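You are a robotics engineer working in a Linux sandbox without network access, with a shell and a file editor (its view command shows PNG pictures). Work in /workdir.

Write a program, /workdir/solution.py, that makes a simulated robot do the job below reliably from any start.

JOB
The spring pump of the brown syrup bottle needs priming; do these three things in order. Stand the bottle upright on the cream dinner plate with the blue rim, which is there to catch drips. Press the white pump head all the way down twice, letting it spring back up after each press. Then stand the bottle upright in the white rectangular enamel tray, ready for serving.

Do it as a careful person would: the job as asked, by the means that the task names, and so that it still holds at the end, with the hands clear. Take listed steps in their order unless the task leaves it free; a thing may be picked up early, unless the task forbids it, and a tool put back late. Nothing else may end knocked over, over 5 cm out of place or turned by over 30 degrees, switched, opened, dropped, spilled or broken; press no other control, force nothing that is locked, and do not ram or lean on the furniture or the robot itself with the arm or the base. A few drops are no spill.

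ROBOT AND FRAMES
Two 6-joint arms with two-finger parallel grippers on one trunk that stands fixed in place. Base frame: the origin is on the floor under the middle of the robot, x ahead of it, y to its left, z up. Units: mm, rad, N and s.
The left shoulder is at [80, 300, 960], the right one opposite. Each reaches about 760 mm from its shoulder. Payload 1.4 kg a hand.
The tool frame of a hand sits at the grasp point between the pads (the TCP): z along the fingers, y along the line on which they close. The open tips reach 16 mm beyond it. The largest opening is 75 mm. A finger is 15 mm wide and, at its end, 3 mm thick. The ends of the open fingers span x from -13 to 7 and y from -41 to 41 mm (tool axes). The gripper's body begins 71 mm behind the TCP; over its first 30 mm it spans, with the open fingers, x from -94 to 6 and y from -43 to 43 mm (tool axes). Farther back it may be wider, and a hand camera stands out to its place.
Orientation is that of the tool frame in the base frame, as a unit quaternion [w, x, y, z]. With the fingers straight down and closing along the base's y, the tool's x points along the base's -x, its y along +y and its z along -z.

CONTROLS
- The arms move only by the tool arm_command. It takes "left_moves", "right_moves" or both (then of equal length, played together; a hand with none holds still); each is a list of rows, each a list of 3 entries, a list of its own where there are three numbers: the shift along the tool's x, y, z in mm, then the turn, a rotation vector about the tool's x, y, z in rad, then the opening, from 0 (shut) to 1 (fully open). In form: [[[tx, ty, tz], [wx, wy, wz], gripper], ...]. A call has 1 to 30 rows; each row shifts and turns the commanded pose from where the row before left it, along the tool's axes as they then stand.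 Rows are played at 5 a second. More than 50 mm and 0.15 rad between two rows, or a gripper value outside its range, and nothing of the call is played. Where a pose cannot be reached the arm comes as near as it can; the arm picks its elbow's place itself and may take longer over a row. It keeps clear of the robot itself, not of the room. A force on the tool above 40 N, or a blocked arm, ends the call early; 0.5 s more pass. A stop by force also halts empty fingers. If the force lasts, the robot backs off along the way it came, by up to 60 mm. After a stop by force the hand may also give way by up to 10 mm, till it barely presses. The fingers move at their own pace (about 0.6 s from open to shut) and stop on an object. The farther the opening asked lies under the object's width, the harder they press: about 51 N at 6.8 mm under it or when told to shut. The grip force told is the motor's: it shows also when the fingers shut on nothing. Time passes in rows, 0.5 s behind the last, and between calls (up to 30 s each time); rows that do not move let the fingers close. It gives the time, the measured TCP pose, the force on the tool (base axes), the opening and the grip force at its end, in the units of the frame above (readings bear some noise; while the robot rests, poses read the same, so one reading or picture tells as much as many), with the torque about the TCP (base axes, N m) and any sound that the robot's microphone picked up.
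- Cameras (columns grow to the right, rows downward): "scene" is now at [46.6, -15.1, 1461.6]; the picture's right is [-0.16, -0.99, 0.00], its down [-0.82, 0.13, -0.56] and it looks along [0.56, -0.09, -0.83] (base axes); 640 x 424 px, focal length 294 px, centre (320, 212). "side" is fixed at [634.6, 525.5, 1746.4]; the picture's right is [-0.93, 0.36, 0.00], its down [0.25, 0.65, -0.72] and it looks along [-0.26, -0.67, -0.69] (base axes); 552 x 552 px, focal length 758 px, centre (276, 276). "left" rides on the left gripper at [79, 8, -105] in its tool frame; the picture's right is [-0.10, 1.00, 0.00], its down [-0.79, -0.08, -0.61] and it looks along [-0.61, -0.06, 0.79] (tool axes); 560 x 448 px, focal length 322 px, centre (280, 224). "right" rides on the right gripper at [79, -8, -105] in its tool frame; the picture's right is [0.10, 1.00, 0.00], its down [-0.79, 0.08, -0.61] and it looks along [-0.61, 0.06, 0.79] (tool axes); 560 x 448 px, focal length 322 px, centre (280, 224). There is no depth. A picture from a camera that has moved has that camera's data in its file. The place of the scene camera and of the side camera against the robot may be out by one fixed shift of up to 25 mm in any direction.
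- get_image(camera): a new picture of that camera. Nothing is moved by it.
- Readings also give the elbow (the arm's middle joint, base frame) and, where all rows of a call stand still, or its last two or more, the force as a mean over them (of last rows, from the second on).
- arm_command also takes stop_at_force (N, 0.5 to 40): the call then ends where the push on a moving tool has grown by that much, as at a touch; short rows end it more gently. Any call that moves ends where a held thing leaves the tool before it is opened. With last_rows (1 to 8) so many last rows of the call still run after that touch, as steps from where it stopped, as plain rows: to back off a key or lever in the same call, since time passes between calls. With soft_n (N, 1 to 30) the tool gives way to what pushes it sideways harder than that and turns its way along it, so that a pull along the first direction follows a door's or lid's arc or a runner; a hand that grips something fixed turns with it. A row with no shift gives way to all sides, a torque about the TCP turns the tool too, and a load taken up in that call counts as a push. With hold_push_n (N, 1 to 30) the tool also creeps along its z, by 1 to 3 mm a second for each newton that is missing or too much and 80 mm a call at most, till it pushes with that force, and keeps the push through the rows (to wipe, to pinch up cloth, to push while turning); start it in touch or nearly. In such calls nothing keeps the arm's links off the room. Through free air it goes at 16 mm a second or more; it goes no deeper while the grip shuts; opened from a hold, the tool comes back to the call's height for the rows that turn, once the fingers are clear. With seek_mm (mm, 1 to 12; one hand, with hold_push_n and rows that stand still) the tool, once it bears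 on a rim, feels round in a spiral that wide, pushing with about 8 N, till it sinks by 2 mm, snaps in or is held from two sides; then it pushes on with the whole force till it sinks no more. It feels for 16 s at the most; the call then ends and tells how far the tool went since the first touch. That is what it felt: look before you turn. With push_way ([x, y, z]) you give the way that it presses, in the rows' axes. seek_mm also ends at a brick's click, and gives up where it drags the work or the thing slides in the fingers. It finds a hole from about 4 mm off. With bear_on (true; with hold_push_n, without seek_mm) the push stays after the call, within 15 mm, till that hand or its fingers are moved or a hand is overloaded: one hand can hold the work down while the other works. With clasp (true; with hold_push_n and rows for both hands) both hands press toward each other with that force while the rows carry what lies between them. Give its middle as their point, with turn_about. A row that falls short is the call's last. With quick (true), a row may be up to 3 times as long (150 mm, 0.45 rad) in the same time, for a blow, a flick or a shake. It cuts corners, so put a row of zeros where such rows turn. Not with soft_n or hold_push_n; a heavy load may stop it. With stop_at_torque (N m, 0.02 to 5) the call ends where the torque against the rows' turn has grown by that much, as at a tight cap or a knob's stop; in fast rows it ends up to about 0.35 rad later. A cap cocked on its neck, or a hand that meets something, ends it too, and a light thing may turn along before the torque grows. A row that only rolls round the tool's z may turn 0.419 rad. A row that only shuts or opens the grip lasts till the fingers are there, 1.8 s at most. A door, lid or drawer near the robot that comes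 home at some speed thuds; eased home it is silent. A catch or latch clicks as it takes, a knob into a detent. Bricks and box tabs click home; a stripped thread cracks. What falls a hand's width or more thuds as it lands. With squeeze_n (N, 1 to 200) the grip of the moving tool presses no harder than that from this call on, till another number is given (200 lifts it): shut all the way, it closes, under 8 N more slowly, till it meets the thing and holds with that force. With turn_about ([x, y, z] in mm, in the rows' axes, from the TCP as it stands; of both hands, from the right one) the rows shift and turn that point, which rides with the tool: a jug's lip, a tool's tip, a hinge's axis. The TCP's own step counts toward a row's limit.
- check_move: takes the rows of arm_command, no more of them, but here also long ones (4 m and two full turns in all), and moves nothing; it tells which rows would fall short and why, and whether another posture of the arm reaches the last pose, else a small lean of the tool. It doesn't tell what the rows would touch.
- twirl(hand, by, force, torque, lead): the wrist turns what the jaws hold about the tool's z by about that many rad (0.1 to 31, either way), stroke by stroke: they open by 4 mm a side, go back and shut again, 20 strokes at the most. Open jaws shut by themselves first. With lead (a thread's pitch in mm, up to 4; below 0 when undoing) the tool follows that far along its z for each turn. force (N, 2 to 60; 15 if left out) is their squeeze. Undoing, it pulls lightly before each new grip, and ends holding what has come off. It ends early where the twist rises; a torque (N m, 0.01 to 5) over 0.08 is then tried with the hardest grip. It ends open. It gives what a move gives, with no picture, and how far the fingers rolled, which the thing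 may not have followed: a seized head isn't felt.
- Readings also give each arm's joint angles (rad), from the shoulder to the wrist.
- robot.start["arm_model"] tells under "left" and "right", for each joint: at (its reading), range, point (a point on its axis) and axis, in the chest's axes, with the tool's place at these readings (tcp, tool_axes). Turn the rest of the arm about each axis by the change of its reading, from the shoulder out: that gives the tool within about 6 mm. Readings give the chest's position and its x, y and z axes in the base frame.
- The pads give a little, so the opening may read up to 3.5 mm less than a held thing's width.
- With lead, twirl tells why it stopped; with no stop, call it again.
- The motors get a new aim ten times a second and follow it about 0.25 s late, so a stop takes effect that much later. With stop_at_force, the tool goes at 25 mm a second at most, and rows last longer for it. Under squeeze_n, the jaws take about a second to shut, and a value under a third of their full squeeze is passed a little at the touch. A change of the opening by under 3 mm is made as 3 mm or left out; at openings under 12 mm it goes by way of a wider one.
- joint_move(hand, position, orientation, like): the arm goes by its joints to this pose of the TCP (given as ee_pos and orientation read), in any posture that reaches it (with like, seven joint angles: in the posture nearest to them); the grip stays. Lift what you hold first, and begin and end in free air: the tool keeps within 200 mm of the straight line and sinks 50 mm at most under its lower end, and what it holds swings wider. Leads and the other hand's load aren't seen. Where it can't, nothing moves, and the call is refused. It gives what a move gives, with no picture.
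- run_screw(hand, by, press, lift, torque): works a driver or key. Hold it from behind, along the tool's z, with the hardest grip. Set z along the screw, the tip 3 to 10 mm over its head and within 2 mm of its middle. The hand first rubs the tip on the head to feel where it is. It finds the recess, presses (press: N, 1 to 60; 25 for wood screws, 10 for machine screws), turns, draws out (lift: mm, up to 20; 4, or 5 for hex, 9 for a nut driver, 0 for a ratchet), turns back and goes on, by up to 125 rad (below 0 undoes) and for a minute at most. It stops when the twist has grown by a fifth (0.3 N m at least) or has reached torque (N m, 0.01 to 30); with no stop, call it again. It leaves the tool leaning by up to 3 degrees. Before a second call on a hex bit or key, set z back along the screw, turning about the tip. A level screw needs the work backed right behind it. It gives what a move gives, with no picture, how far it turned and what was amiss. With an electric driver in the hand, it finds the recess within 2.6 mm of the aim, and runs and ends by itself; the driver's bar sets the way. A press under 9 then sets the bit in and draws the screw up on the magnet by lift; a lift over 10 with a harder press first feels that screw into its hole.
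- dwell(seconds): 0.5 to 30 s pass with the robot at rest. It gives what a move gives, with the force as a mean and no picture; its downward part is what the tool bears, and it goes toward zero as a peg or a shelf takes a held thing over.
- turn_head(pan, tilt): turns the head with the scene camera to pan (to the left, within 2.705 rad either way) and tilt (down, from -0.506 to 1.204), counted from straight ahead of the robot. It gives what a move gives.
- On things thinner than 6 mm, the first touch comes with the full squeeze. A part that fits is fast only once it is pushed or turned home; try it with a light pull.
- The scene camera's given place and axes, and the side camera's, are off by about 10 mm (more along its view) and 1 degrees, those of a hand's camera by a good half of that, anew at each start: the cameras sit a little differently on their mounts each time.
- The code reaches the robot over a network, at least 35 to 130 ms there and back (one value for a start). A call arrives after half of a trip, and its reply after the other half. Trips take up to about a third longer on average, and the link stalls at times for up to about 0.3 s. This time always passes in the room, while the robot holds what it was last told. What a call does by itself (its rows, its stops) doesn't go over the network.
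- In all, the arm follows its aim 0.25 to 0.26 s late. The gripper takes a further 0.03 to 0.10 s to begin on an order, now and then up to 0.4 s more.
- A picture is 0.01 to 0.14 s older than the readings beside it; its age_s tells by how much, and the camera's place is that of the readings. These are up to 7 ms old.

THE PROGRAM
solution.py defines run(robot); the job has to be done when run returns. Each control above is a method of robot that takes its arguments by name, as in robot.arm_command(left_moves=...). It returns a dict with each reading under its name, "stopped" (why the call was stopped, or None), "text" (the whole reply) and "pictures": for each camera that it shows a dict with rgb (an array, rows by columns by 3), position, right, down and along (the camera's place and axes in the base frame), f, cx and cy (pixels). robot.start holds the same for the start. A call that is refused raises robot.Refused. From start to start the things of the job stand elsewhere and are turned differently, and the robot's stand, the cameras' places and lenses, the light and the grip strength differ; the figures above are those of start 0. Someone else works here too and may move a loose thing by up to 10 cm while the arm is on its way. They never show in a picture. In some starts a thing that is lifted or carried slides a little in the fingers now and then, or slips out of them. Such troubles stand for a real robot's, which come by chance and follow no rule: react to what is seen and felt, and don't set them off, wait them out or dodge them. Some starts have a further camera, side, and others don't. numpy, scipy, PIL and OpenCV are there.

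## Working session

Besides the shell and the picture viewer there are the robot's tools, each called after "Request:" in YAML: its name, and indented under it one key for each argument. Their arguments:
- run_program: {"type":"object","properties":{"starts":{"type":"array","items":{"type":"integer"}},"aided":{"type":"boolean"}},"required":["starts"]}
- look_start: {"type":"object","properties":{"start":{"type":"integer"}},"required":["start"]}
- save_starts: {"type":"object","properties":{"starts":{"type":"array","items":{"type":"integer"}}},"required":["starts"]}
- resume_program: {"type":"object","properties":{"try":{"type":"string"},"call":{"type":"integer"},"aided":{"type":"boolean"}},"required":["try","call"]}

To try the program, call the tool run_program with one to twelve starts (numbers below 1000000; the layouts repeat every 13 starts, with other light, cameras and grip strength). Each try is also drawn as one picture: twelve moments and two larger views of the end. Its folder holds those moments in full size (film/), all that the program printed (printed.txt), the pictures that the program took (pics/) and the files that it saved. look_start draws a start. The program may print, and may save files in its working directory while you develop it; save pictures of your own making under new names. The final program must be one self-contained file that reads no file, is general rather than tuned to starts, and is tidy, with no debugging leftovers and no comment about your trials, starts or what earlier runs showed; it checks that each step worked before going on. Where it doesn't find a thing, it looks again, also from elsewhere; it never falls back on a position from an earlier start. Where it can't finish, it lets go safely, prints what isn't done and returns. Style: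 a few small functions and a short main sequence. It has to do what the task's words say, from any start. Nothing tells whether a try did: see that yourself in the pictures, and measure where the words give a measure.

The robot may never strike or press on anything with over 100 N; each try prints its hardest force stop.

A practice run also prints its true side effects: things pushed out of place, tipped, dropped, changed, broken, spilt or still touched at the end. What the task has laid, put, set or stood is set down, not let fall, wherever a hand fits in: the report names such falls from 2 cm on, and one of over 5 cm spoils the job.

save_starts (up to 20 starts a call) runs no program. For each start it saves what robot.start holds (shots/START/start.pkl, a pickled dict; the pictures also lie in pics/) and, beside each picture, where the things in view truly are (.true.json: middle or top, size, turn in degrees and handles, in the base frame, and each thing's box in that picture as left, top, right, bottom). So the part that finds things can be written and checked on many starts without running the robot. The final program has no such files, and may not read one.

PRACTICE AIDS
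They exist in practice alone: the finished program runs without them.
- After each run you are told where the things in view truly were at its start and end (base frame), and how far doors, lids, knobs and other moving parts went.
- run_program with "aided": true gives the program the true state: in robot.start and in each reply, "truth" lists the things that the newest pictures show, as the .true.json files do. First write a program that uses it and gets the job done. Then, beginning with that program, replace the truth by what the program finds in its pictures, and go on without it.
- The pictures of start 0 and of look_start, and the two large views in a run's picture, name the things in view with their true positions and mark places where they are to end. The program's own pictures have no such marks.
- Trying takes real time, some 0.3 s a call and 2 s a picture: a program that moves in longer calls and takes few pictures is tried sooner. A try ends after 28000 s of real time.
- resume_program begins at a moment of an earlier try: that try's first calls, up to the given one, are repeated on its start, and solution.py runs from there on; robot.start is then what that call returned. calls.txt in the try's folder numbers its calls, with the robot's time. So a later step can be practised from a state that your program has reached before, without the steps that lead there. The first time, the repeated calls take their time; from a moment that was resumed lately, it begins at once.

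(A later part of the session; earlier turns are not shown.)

```bash
cd /workdir && ls && wc -l vis.py scene.py arm.py plan.py job.py solution.py && cat build.sh && diff solution.py old/ctx7/solution.py && echo same
```

```text
__pycache__
arm.py
build.sh
dev.py
err_rows.pkl
job.py
kin.py
lg.sh
lst.py
m1.png
m2.png
mounts.pkl
old
pics
plan.py
rank0.pkl
rank1.pkl
runs
scene.py
seq.py
shots
sm.py
solution.py
spout_cases.pkl
st.sh
start0
t_119.py
t_119b.py
t_141.py
t_above.py
t_cast.py
t_cast2.py
t_cast3.py
t_cast4.py
t_conf.py
t_depth.py
t_dish.py
t_drift.py
t_err.py
t_err2.py
t_false.py
t_feas.py
t_first.py
t_held.py
t_hover.py
t_margin.py
t_margin2.py
t_mount.py
t_moves.py
t_ov.py
t_plan.py
t_rank.py
t_rank2.py
t_scene.py
t_sp2.py
t_spout.py
t_stiff.py
t_story.py
t_strokes.py
t_survey.py
t_survey2.py
t_tab.py
t_turn.py
t_verify.py
t_wall.py
t_wall2.py
tmp.png
tmp_hover.png
util.py
v1.txt
v2.txt
vis.py
   296 vis.py
   215 scene.py
   156 arm.py
   134 plan.py
   309 job.py
  1089 solution.py
  2199 total
#!/bin/bash
cd /workdir
if [ "$1" = final ]; then cat vis.py scene.py arm.py plan.py job.py | grep -v '# DEV' > solution.py; else cat vis.py dev.py scene.py arm.py plan.py job.py > solution.py; fi
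python3 -m py_compile solution.py && wc -l solution.py
same
```

```bash
cd /workdir && sed -n 1,520p solution.py
```

```text
"""Prime the syrup bottle's pump over the plate, then stand the bottle in the tray.

Each round parks the hands, surveys the counter with the scene camera and does one carry or the presses.
The hand cameras steer the fingers the last of the way. Lengths are in mm, angles in rad, forces in N.
"""
from collections import namedtuple

import cv2
import numpy as np
from scipy.spatial.transform import Rotation as Rot

UP = np.array([0.0, 0.0, 1.0])
COUNTER = 900.0  # height of the worktop


# Geometry and pictures


def unit(v):
    return v / np.linalg.norm(v, axis=-1, keepdims=True)


def heading(az):
    return np.stack([np.cos(az), np.sin(az), 0 * az], -1)


def bearing(v):
    return np.arctan2(v[..., 1], v[..., 0])


def wrap(angle):
    return (angle + np.pi) % (2 * np.pi) - np.pi


def rotation(order, *angles):
    angles = np.stack(np.broadcast_arrays(*angles), -1)
    return Rot.from_euler(order, angles.reshape(-1, len(order))).as_matrix().reshape(*angles.shape[:-1], 3, 3)


def leaning(lean):
    return Rot.from_rotvec([lean[0], lean[1], 0]).as_matrix()


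def grid(*ranges):
    return np.stack(np.meshgrid(*ranges, indexing="ij"), -1).reshape(-1, len(ranges))


def ramp(v, lo, hi):
    return np.clip((v - lo) / (hi - lo), 0, 1).astype(np.float32)


def blur(img, sigma):
    return cv2.GaussianBlur(img.astype(np.float32), (0, 0), sigma)


class View:
    """A picture with the place of its camera."""

    def __init__(self, pic):
        self.rgb = np.asarray(pic["rgb"], np.float32)
        self.place = np.array(pic["position"], float)
        self.axes = np.array([pic["right"], pic["down"], pic["along"]], float).T
        self.f, self.centre = pic["f"], np.array([pic["cx"] - 0.5, pic["cy"] - 0.5])
        self.hidden = np.zeros(self.rgb.shape[:2], np.uint8)

    def pixels(self, points):
        d = (points - self.place) @ self.axes
        return self.centre + self.f * d[..., :2] / np.maximum(d[..., 2:], 1.0)

    def hide(self, points):
        """Leave out the part of the picture that a body with these corners covers."""
        corners = np.clip(self.pixels(points), -3000, 3000).round().astype(np.int32)
        cv2.fillConvexPoly(self.hidden, cv2.convexHull(corners), 1)

    def visible(self, img):
        img = img.copy()
        img[self.hidden > 0] = np.nan
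        return img


def sample(img, px):
    """Values of img at the pixels px; NaN outside of the picture."""
    flat = px.reshape(-1, 2).astype(np.float32)
    padded = np.resize(flat, (len(flat) // 1024 + 1, 1024, 2))
    out = cv2.remap(img, padded, None, cv2.INTER_LINEAR, borderValue=(np.nan,) * 4)
    return out.reshape(-1, *img.shape[2:])[:len(flat)].reshape(*px.shape[:-1], *img.shape[2:])


def edge_profiles(tone, strokes, reach):
    """Edge strength at each whole-pixel offset across short strokes (strokes x points x 2)."""
    along = unit(np.gradient(strokes, axis=1) + 1e-9)
    across = along[..., ::-1] * [1, -1]
    offsets = np.arange(-reach - 1, reach + 2)
    values = sample(tone, strokes[:, :, None] + across[:, :, None] * offsets[:, None])
    step = values[:, :, 2:] - values[:, :, :-2]
    strength = np.linalg.norm(step.mean(1), axis=-1) - 0.5 * np.linalg.norm(step.std(1), axis=-1)
    return np.maximum(strength, 0), across


def fit_outline(tone, outline, x, spread, prior=None, reaches=(8, 4)):
    """Shift the parameters x until the strokes of outline(x) lie on edges; also gives the share that does."""
    rng = np.random.default_rng(0)
    x, spread = np.array(x, float), np.array(spread, float)
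    prior = prior or (lambda xs: 0)
    cov = np.diag(spread ** 2)
    for reach in reaches:
        strokes = outline(x)
        strength, across = edge_profiles(tone, strokes, reach)
        seen = np.isfinite(strength).any(1)
        gain = np.nan_to_num(strength / (strength + 0.12))
        gain -= np.where(np.isfinite(strength), 0, -gain.mean(1, keepdims=True))
        slope = np.array([((outline(x + d) - strokes) * across).sum(-1).mean(1) * 100
                          for d in np.diag(spread / 100)]) / spread[:, None]
        mean, rows = np.zeros(len(x)), np.arange(len(strokes))
        for _ in range(9):
            tries = rng.multivariate_normal(mean, cov, 2500)
            at = np.clip(tries @ slope + reach, 0, 2 * reach - 1e-6)
            low = at.astype(int)
            fits = gain[rows, low] * (low + 1 - at) + gain[rows, low + 1] * (at - low)
            best = np.argsort(fits.sum(1) - prior(x + tries))[-60:]
            mean, cov = tries[best].mean(0), 1.5 * np.cov(tries[best].T)
        x, cov = x + mean, np.diag((spread / 4) ** 2)
    return x, fits[best[-1]][seen].mean() if seen.any() else 0.0


def tone_of(rgb):
    return blur(np.log(rgb + 25), 0.6)


def polyline(corners, pieces, points=7):
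    """Strokes along straight lines between corners, pieces[i] of them on line i."""
    corners = np.asarray(corners, float)
    return np.concatenate([a + (b - a) * ((np.arange(n)[:, None] + np.linspace(0.08, 0.92, points)) / n)[..., None]
                           for a, b, n in zip(corners, corners[1:], pieces)])


FINGER_OUTLINE = [(-38, 37.5, -29.6), (-5.7, 37.5, 16.6), (6, 37.5, 16), (6, 39.6, 17), (6, 44.5, -10.5), (6, 54, -34)]


def find_mount(pictures, place, axes):
    """The hand camera's place in the tool frame, from the open fingers, which all its pictures share."""
    view = View(pictures[0])
    view.place, view.axes = place, axes
    tone = np.mean([tone_of(View(p).rgb) for p in pictures], 0)
    half = polyline(FINGER_OUTLINE, (4, 1, 0, 3, 2))
    fingers = np.concatenate([half, half * [1, -1, 1]])

    def outline(x):
        return view.pixels((fingers - place - x[:3]) @ Rot.from_rotvec(x[3:]).as_matrix() + place)

    shifts = grid(*[np.arange(-18, 18.1, 1.2)] * 3)
    strokes = outline(np.zeros(6))
    across = unit(np.gradient(strokes, axis=1))[:, ::3, ::-1] * [1, -1] * np.repeat([1, -1], len(half))[:, None, None]
    px = view.pixels(fingers[:, ::3] - shifts[:, None, None])
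    grey = blur(tone.mean(2), 1.0)
    rise = np.nan_to_num(sample(grey, px + 2 * across) - sample(grey, px - 2 * across)).mean(2)
    best = shifts[np.clip(rise, -0.1, 0.3).sum(1).argmax()]
    x, _ = fit_outline(tone, outline, [*best, 0, 0, 0], [1, 1, 1, 0.006, 0.006, 0.006],
                       lambda xs: 0.1 * ((xs[:, 3:] / 0.01) ** 2).sum(1), (5, 3))
    return place + x[:3], Rot.from_rotvec(x[3:]).as_matrix() @ axes


# The bottle: radii, heights over its foot, and how it is found in a picture

BODY, NECK, COLLAR, HEAD, STEM = 40.0, 15.8, 18.0, 15.6, 4.9
SHOULDER, NECK_FOOT, COLLAR_FOOT, COLLAR_TOP, HEAD_FOOT, HEAD_TOP = 111.6, 135.9, 141.0, 154.0, 177.6, 188.7
SPOUT_HEIGHT, SPOUT_RADIUS, NOZZLE, LABEL_SPAN, STROKE = 184.0, 4.5, 105.0, 1.1, 16.0
GRIP = 147.0  # the body is too wide for the fingers, so they hold the collar


def brownness(rgb):
    soft = blur(rgb, 0.8) + 4
    red = np.log(soft[..., 0] / soft[..., 1])
    return ramp(red, -0.15, 0.32) * ramp(red, 1.2, 0.65) * ramp(soft.mean(2), 95, 55)


def paleness(rgb, white):
    soft = blur(rgb, 0.8) + 4
    return ramp(np.log(soft.max(2) / soft.min(2)), 0.3, 0.15) * ramp(soft.mean(2), 0.6 * white, white)


def on_bottle(view, feet, marks, lean=(0, 0)):
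    """Pixels of marks (radius, angle from the side facing the camera, height) on bottles with these feet."""
    turn = leaning(lean)
    az = bearing((view.place - feet) @ turn)
    return view.pixels(feet[:, None] + (marks[:, :1] * heading(az[:, None] + marks[:, 1]) + marks[:, 2:] * UP) @ turn.T)


def mean_seen(values, missing):
    """Mean over the last axis, with a neutral value for what is not in view."""
    return np.where(np.isnan(values), missing, values).mean(-1)


def search_bottle(view, feet, white=None, lean=(0, 0)):
    """Of the given places for the bottle's foot, the one that looks most like it, and how much.

    white is the brightness of the pump in this camera; without it the glass alone counts."""
    brown, pale = view.visible(brownness(view.rgb)), view.visible(paleness(view.rgb, white or 255))
    grey = view.visible(blur(np.log(view.rgb.mean(2) + 25), 1.0))
    turns, sides = np.linspace(-1.2, 1.2, 5), [-1.45, 1.45]
    body, base = grid([BODY - 2], turns, [8, 35, 60, 85]), grid([BODY], turns, [1])
    shoulder = np.concatenate([grid([r], turns, [z]) for r, z in ((38, 101), (36, 112), (28, 121), (19, 130))])
    cap = np.concatenate([grid([COLLAR - 1], turns, [144, 151]), grid([HEAD - 1], turns[::2], [183]), [[STEM, 0, 168]]])
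    flank = np.concatenate([grid([BODY], sides, [20, 50, 75, 100]), grid([31], sides, [121]), grid([22], sides, [130])])
    rim = np.concatenate([grid([r], sides, [z]) for r, z in ((COLLAR, 147), (STEM, 162), (STEM, 169), (HEAD, 183))])
    seam = grid([COLLAR], turns[1:4], [COLLAR_FOOT])
    out, up = np.array([3, 0, 0]), np.array([0, 0, 3])

    def score(part):
        def at(img, marks):
            return sample(img, on_bottle(view, part, marks, lean))
        glass = (0.6 * mean_seen(at(brown, body), 0.5) + mean_seen(at(brown, shoulder), 0.3)
                 - mean_seen(at(brown, flank + 2 * out), 0.4)
                 + 0.7 * mean_seen(ramp(abs(at(grey, flank + out) - at(grey, flank - out)), 0, 0.5), 0.3)
                 + 0.5 * mean_seen(ramp(at(grey, base + out - up) - at(grey, base - out + up), 0, 0.8), 0.4))
        if white is None:
            return glass
        return (glass + mean_seen(at(pale - brown, cap), 0)
                + 0.7 * mean_seen(ramp(abs(at(grey, rim + out) - at(grey, rim - out)), 0, 0.3), 0)
                + 0.4 * mean_seen(ramp(at(grey, seam + up) - at(grey, seam - up), 0, 0.6), 0))

    scores = np.concatenate([score(part) for part in np.array_split(feet, len(feet) // 8000 + 1)])
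    return feet[scores.argmax()], scores.max()


def bottle_strokes(eye, sunk):
    """The bottle's edges in its own frame as they lie for eye, with the pump head sunk by so much."""
    far, az = np.hypot(eye[0], eye[1]), bearing(eye)
    low, top = HEAD_FOOT - sunk, HEAD_TOP - sunk

    def flanks(start, end, pieces):
        r, z = np.moveaxis(polyline([start, end], [pieces]), -1, 0)
        turn = np.arccos(np.clip((r + (start[0] - end[0]) / (end[1] - start[1]) * (z - eye[2])) / far, -0.9, 0.9))
        return [r[..., None] * heading(az + side * turn) + z[..., None] * UP for side in (-1, 1)]

    def arc(r, z, middle):
        return [r * heading(az + polyline([[middle - 1.2], [middle + 1.2]], [3])[..., 0]) + z * UP]

    return np.concatenate(
        flanks((BODY, 10), (BODY, 106), 5) + flanks((35, 116.6), (17, 134.7), 2)
        + flanks((COLLAR, COLLAR_FOOT), (COLLAR, COLLAR_TOP), 2) + flanks((STEM, COLLAR_TOP), (STEM, low), 2)
        + flanks((HEAD, low), (HEAD, top), 2) + arc(BODY, 1, 0) + arc(COLLAR, COLLAR_FOOT, 0)
        + [stroke for r, z in ((COLLAR, COLLAR_TOP), (HEAD, low), (HEAD, top)) for middle in (0, np.pi)
           for stroke in arc(r, z, middle)])


def in_sight(strokes, eye, sunk):
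    """Which of the bottle's strokes the bottle itself does not hide from eye."""
    heights = np.repeat([SHOULDER, NECK_FOOT, COLLAR_FOOT, COLLAR_TOP, HEAD_FOOT - sunk, HEAD_TOP - sunk], 2)
    radii = [BODY, BODY, NECK, NECK, NECK, COLLAR, COLLAR, STEM, STEM, HEAD, HEAD, 0]
    rays = strokes[:, 1::2, None] + unit(eye - strokes[:, 1::2, None]) * np.arange(2, 90, 2)[:, None]
    return (np.hypot(rays[..., 0], rays[..., 1]) > np.interp(rays[..., 2], heights, radii) - 0.7).all((1, 2))


Fit = namedtuple("Fit", "collar lean sunk support")


def fit_bottle(view, collars, slack, lean=(0, 0), sunk=None):
    """From guesses of the collar's place, the best fit; the lean is free by slack, the head if sunk is given."""
    def posed(x):
        turn = leaning(x[3:5])
        foot = x[:3] - GRIP * turn[:, 2]
        return foot, turn, turn.T @ (view.place - foot)

    def fit(x):
        eye = posed(x)[2]
        shown = in_sight(bottle_strokes(eye, x[5]), eye, x[5])

        def outline(x):
            foot, turn, eye = posed(x)
            return view.pixels(foot + bottle_strokes(eye, x[5])[shown] @ turn.T)
        x, support = fit_outline(tone, outline, x, [5, 5, 4, 0.04, 0.04, 1e-3 if sunk is None else 3],
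                                 lambda xs: 0.2 * (((xs[:, 3:5] - lean) / slack) ** 2).sum(1), (12, 7, 4))
        return Fit(x[:3], x[3:5], x[5], support)

    tone = view.visible(tone_of(view.rgb))
    return max((fit(np.array([*collar, *lean, sunk or 0])) for collar in collars), key=lambda found: found.support)


def find_spout(view, foot):
    """The spout's azimuth, from the pale bar itself and from the label, which is on the same side."""
    azimuths, turns = np.radians(np.arange(-180, 180, 2)), np.linspace(-1.25, 1.25, 21)
    marks = on_bottle(view, foot[None], grid([BODY - 1], turns, np.arange(30, 86, 5)))
    label = ramp(mean_seen(sample(1 - brownness(view.rgb), marks).reshape(len(turns), -1), 0.45), 0.2, 0.7) - 0.5
    off_label = abs(wrap(bearing(view.place - foot) + turns - azimuths[:, None]))
    agreement = (ramp(off_label, LABEL_SPAN + 0.15, LABEL_SPAN - 0.15) * label).mean(1)
    head = foot + SPOUT_HEIGHT * UP
    bars = view.pixels(head + heading(azimuths)[:, None] * np.linspace(24, 100, 24)[:, None])
    reach = int(view.f * SPOUT_RADIUS / np.linalg.norm(head - view.place) + 1.5)
    strength = np.nan_to_num(edge_profiles(tone_of(view.rgb), bars.reshape(-1, 12, 2), reach)[0])
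    edges = (strength / (strength + 0.15)).reshape(len(azimuths), 2, -1).mean(1)
    pale = mean_seen(sample(paleness(view.rgb, 150), bars), 0)
    score = 3 * agreement + pale + edges[:, :reach].max(1) + edges[:, reach + 1:].max(1)
    return azimuths[score.argmax()]


# The counter, as a map seen from above

CELL = 5.0
MAP_X, MAP_Y = np.arange(250, 901, CELL), np.arange(-700, 701, CELL)
MAP = grid(MAP_X, MAP_Y).reshape(len(MAP_X), len(MAP_Y), 2)
YAWS = np.radians(np.arange(0, 180, 5))
LIFT = 55.0  # a carried bottle clears the rims at this height
HEAD_POSES = [(0.0, 0.85), (0.0, 0.7), (-0.35, 0.85), (0.35, 0.85), (0.0, 1.0)]


class Setback(Exception):
    """A step did not work; it may be tried again."""


def at_height(xy, z):
    return np.concatenate([xy, np.full((*np.shape(xy)[:-1], 1), z)], -1)


def top_view(view, img, height):
    return sample(view.visible(img), view.pixels(at_height(MAP, height)))


def roughness(view):
    """How speckled the picture is; about 1 on the counter's stone."""
    grey = blur(np.log(view.rgb.mean(2) + 25), 0.7)
    spread = np.sqrt(blur((grey - blur(grey, 2.0)) ** 2, 1.5))
    return spread / np.nanpercentile(top_view(view, spread, COUNTER), 65)


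def bare_stone(view):
    """Where on the map the counter is speckled and of its own hue, less the strip that may be its front face."""
    tone = np.log(view.rgb + 25)
    specks = blur(abs(tone - cv2.medianBlur(tone, 5)).mean(2), 1.5)
    specks = top_view(view, specks, COUNTER)
    hue = top_view(view, blur(tone - tone.mean(2, keepdims=True), 2.5), COUNTER)
    speckled = specks > 0.4 * np.nanpercentile(specks, 65)
    stone = speckled & (np.linalg.norm(hue - np.median(hue[speckled], 0), axis=-1) < 0.17)
    stone = blur(stone, 1.5) > 0.5
    return stone & np.roll(stone, 5, 0)


def straight_edges(view, height):
    """For each direction in YAWS, how clear a straight edge runs that way near each place of the map."""
    slope = np.nan_to_num(np.stack(np.gradient(top_view(view, tone_of(view.rgb).mean(2), height)), -1))
    near, edges = grid(*[np.arange(-5, 6)] * 2).reshape(11, 11, 2), []
    for along, across in rotation("Z", YAWS)[:, :2, :2].swapaxes(1, 2):
        line = ramp(abs(near @ across), 1, 0) * (abs(near @ along) < 4.6)
        steps = slope @ across
        mean, square = (cv2.filter2D(img, -1, line / line.sum()) for img in (steps, steps ** 2))
        strength = np.maximum(abs(mean) - 0.5 * np.sqrt(abs(square - mean ** 2)), 0)
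        edges.append(cv2.dilate(strength / (strength + 0.05), np.ones((3, 3))))
    return edges


def bottle_hull(foot):
    return np.concatenate([foot + r * heading(np.arange(0, 6.3, 0.4)) + z * UP
                           for r, z in ((BODY + 9, 0), (BODY + 9, SHOULDER), (HEAD + 9, HEAD_TOP))])


def glass_near(view, near, reach):
    """The foot of a bottle whose pump the hand hides, at the height of near; None if it is not seen."""
    span = np.arange(-reach, reach + 1, 2.5)
    foot, score = search_bottle(view, near + grid(span, span, [0]))
    return foot if score > 1.15 else None


class Dish:
    """A shallow dish whose rim is a rectangle with round corners; a plate is all corner."""

    def __init__(self, name, length, width, corner, rim, floor):
        self.name, self.half, self.corner = name, np.array([length, width]) / 2 - corner, corner
        self.rim, self.floor, self.round = COUNTER + rim, COUNTER + floor, not self.half.any()
        self.middle, self.yaw = None, 0.0

    def beyond(self, offsets, yaw):
        """How far points at these offsets from the middle lie outside of the rim."""
        d = abs(offsets @ rotation("Z", yaw)[:2, :2]) - self.half
        return np.linalg.norm(np.maximum(d, 0), axis=-1) + np.minimum(d.max(-1), 0) - self.corner

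    def distance(self, points):
        return self.beyond(points[..., :2] - self.middle[:2], self.yaw)

    def strokes(self):
        """The rim, and the foot of the walls where they are upright."""
        if self.round:
            return self.corner * heading(polyline([[0], [2 * np.pi]], [20])[..., 0])
        (a, b), c = self.half, self.corner
        two = polyline([(-a, b + c, 0), (a, b + c, 0), (a + c, b, 0), (a + c, -b, 0)], (6, 0, 4))
        rim = np.concatenate([two, -two])
        return np.concatenate([rim, 0.98 * rim - (self.rim - COUNTER - 3) * UP])

    def rim_score(self, edges, yaw):
        """For each place of the dish's middle, how well edges follow its rim."""
        rim = [stroke for stroke in self.strokes() @ rotation("Z", yaw).T if not stroke[0, 2]]
        return np.mean([np.roll(edges[abs(np.sin(YAWS - bearing(stroke[-1] - stroke[0]))).argmin()],
                                -np.round(stroke.mean(0)[:2] / CELL).astype(int), (0, 1)) for stroke in rim], 0)

    def guesses(self, view, within, count=10):
        """Places and turns at which a plain pale patch has the dish's shape and rim, after the one it last had."""
        plain = ramp(roughness(view), 0.75, 0.35) * ramp(blur(view.rgb.min(2), 1.0), 45, 80)
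        plain = top_view(view, plain, self.rim) - 0.5
        span, yaws = np.arange(-190, 191, CELL), YAWS[:1] if self.round else YAWS

        def mean_over(part):
            total, seen = (cv2.filter2D(img, -1, part / part.sum(), borderType=0)
                           for img in (np.nan_to_num(plain), np.isfinite(plain).astype(np.float32)))
            return total / np.maximum(seen, 0.6)

        beyonds = [self.beyond(grid(span, span), yaw).reshape(len(span), -1) for yaw in yaws]
        scores = np.array([mean_over(beyond < -8) - mean_over(abs(beyond - 16) < 10) for beyond in beyonds])
        edges = straight_edges(view, self.rim)
        ranks = scores + 1.5 * np.array([self.rim_score(edges, yaw) for yaw in yaws])
        ranks[:, (abs(MAP - [555, 0]) > [205, 580]).any(-1)] = -1
        if self.middle is not None:
            i, j = abs(MAP_X - self.middle[0]).argmin(), abs(MAP_Y - self.middle[1]).argmin()
            yield self.middle[:2], self.yaw, scores[abs(np.sin(yaws - self.yaw)).argmin(), i, j]
            ranks[:, np.linalg.norm(MAP - self.middle[:2], axis=-1) > within] = -1
        for _ in range(count):
            k, i, j = np.unravel_index(ranks.argmax(), ranks.shape)
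            yield MAP[i, j], yaws[k], scores[k, i, j]
            ranks[abs(np.sin(yaws - yaws[k])) < 0.3, max(i - 7, 0):i + 8, max(j - 7, 0):j + 8] = -1

    def find(self, view, within=np.inf):
        """Fit the rim (place, size, turn) at each guess and keep the best; False if none is good."""
        def outline(x):
            return view.pixels(at_height(x[:2], self.rim) + x[2] * self.strokes() @ rotation("Z", x[3]).T)

        tone, finds = view.visible(tone_of(view.rgb)), []
        for middle, yaw, score in self.guesses(view, within):
            x, support = fit_outline(tone, outline, [*middle, 1, yaw], [6, 6, 0.03, 1e-4 if self.round else 0.04],
                                     lambda xs: 0.2 * ((xs[:, 2] - 1) / 0.03) ** 2, (7, 3))
            nearby = self.middle is not None and np.linalg.norm(x[:2] - self.middle[:2]) < 130
            finds.append((support + 0.6 * score, support, x, nearby))
        quality, support, x, _ = max(finds, key=lambda found: found[0] + 0.1 * found[3])
        if quality < 0.75 or support < 0.5:
            return False
        self.middle, self.yaw = at_height(x[:2], self.floor), x[3]
        return True


class Counter:
    """What the scene camera shows: the two dishes, the bottle and the bare stone between them."""

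    def __init__(self, robot):
        self.robot, self.head = robot, None
        self.plate, self.tray = Dish("plate", 224, 224, 112, 17, 5), Dish("tray", 280, 170, 12, 30, 7)
        self.foot, self.spout, self.room, self.known_spots = None, 0.0, None, []
        self.set_down, self.strokes = False, 0

    def look(self):
        picture = self.robot.get_image(camera="scene")["pictures"]["scene"]
        return View(picture)

    def survey(self):
        """Find everything, from one head pose after another if need be."""
        for head in HEAD_POSES:
            if head != self.head:
                self.robot.turn_head(pan=head[0], tilt=head[1])
                self.head = head
            missing = self.read(self.look())
            if not missing:
                return
        raise Setback(f"the {missing} is not to be seen")

    def read(self, view):
        """Find everything in this view; gives the name of what is missing."""
        foot, score = search_bottle(view, grid(np.arange(340, 820, 5.0), np.arange(-620, 620, 4.0), [COUNTER]), 200)
        fit = fit_bottle(view, [foot + GRIP * UP], 0.02)
        if score < 2.0 or fit.support < 0.42:
            return "upright bottle"
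        foot = fit.collar - GRIP * leaning(fit.lean)[:, 2]
        self.spout = find_spout(view, foot)
        view.hide(bottle_hull(foot))
        for dish in (self.plate, self.tray):
            if not dish.find(view):
                return dish.name
            view.hide(at_height(dish.middle[:2], dish.rim) + dish.strokes().reshape(-1, 3) @ rotation("Z", dish.yaw).T)
        floor = max([COUNTER] + [dish.floor for dish in (self.plate, self.tray) if dish.distance(foot) < 0])
        self.foot = view.place + (foot - view.place) * (floor - view.place[2]) / (foot[2] - view.place[2])
        if floor == COUNTER:
            self.known_spots.append(self.foot)
        self.room = CELL * cv2.distanceTransform(bare_stone(view).astype(np.uint8), cv2.DIST_L2, 5)
        return None

    def free_spots(self):
        """Places on the counter for handing the bottle on, and the room round each."""
        spots = np.vstack([at_height(MAP[::5, ::5].reshape(-1, 2), COUNTER), *self.known_spots])
        room = np.append(self.room[::5, ::5].ravel(), [70.0] * len(self.known_spots))
        room = np.min([room, self.plate.distance(spots), self.tray.distance(spots)], 0)
        return spots[room > 52], room[room > 52]

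    def wall(self, side):
        """How far out to that side the counter ends at a wall."""
        counter = (self.room >= 10) | (self.plate.distance(MAP) < 10) | (self.tray.distance(MAP) < 10)
        return np.min(side * MAP_Y[~counter.any(0) & (side * MAP_Y > 300)], initial=MAP_Y[-1])

    def follow(self, arm, spot):
        """While the bottle hangs over spot: where that spot has got to with its dish, and the level way there."""
        view, hover = self.look(), at_height(spot[:2], COUNTER + LIFT)
        foot = glass_near(view, hover, 45)
        foot = hover if foot is None else foot
        for hull in (bottle_hull(foot), *arm.hulls()):
            view.hide(hull)
        for dish in (self.plate, self.tray):
            before = dish.middle
            if dish.distance(spot) < 0 and dish.find(view, 130) and np.linalg.norm(dish.middle - before) > 10:
                spot = spot + dish.middle - before
        return spot, (spot - foot) * [1, 1, 0]


# The arms

SIDE = {"left": 1.0, "right": -1.0}
UPPER_ARM, FOREARM, LINK = 264.0, 252.2, 74.0
WRIST = np.array([-44.0, 0.0, -166.3])
GIVE = np.array([0, 1 / 80, 1 / 80, 1 / 7.5, 1 / 7.5, 1 / 7.5]) / 1000  # of each joint, in rad per N mm
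FINGER = np.array([(-38, 0, -30), (-6, 0, 17), (6, 0, 17), (12, 0, -55), (-38, 0, -71), (6, 3, 17), (12, 17, -40)])
FINGERTIP = np.array([6.0, 0.0, 16.0])


def tool_axes(az, pitch):
    """Fingers along the azimuth az, pitch below level, closing in the level."""
    return rotation("ZY", az, np.pi / 2 + pitch)
```

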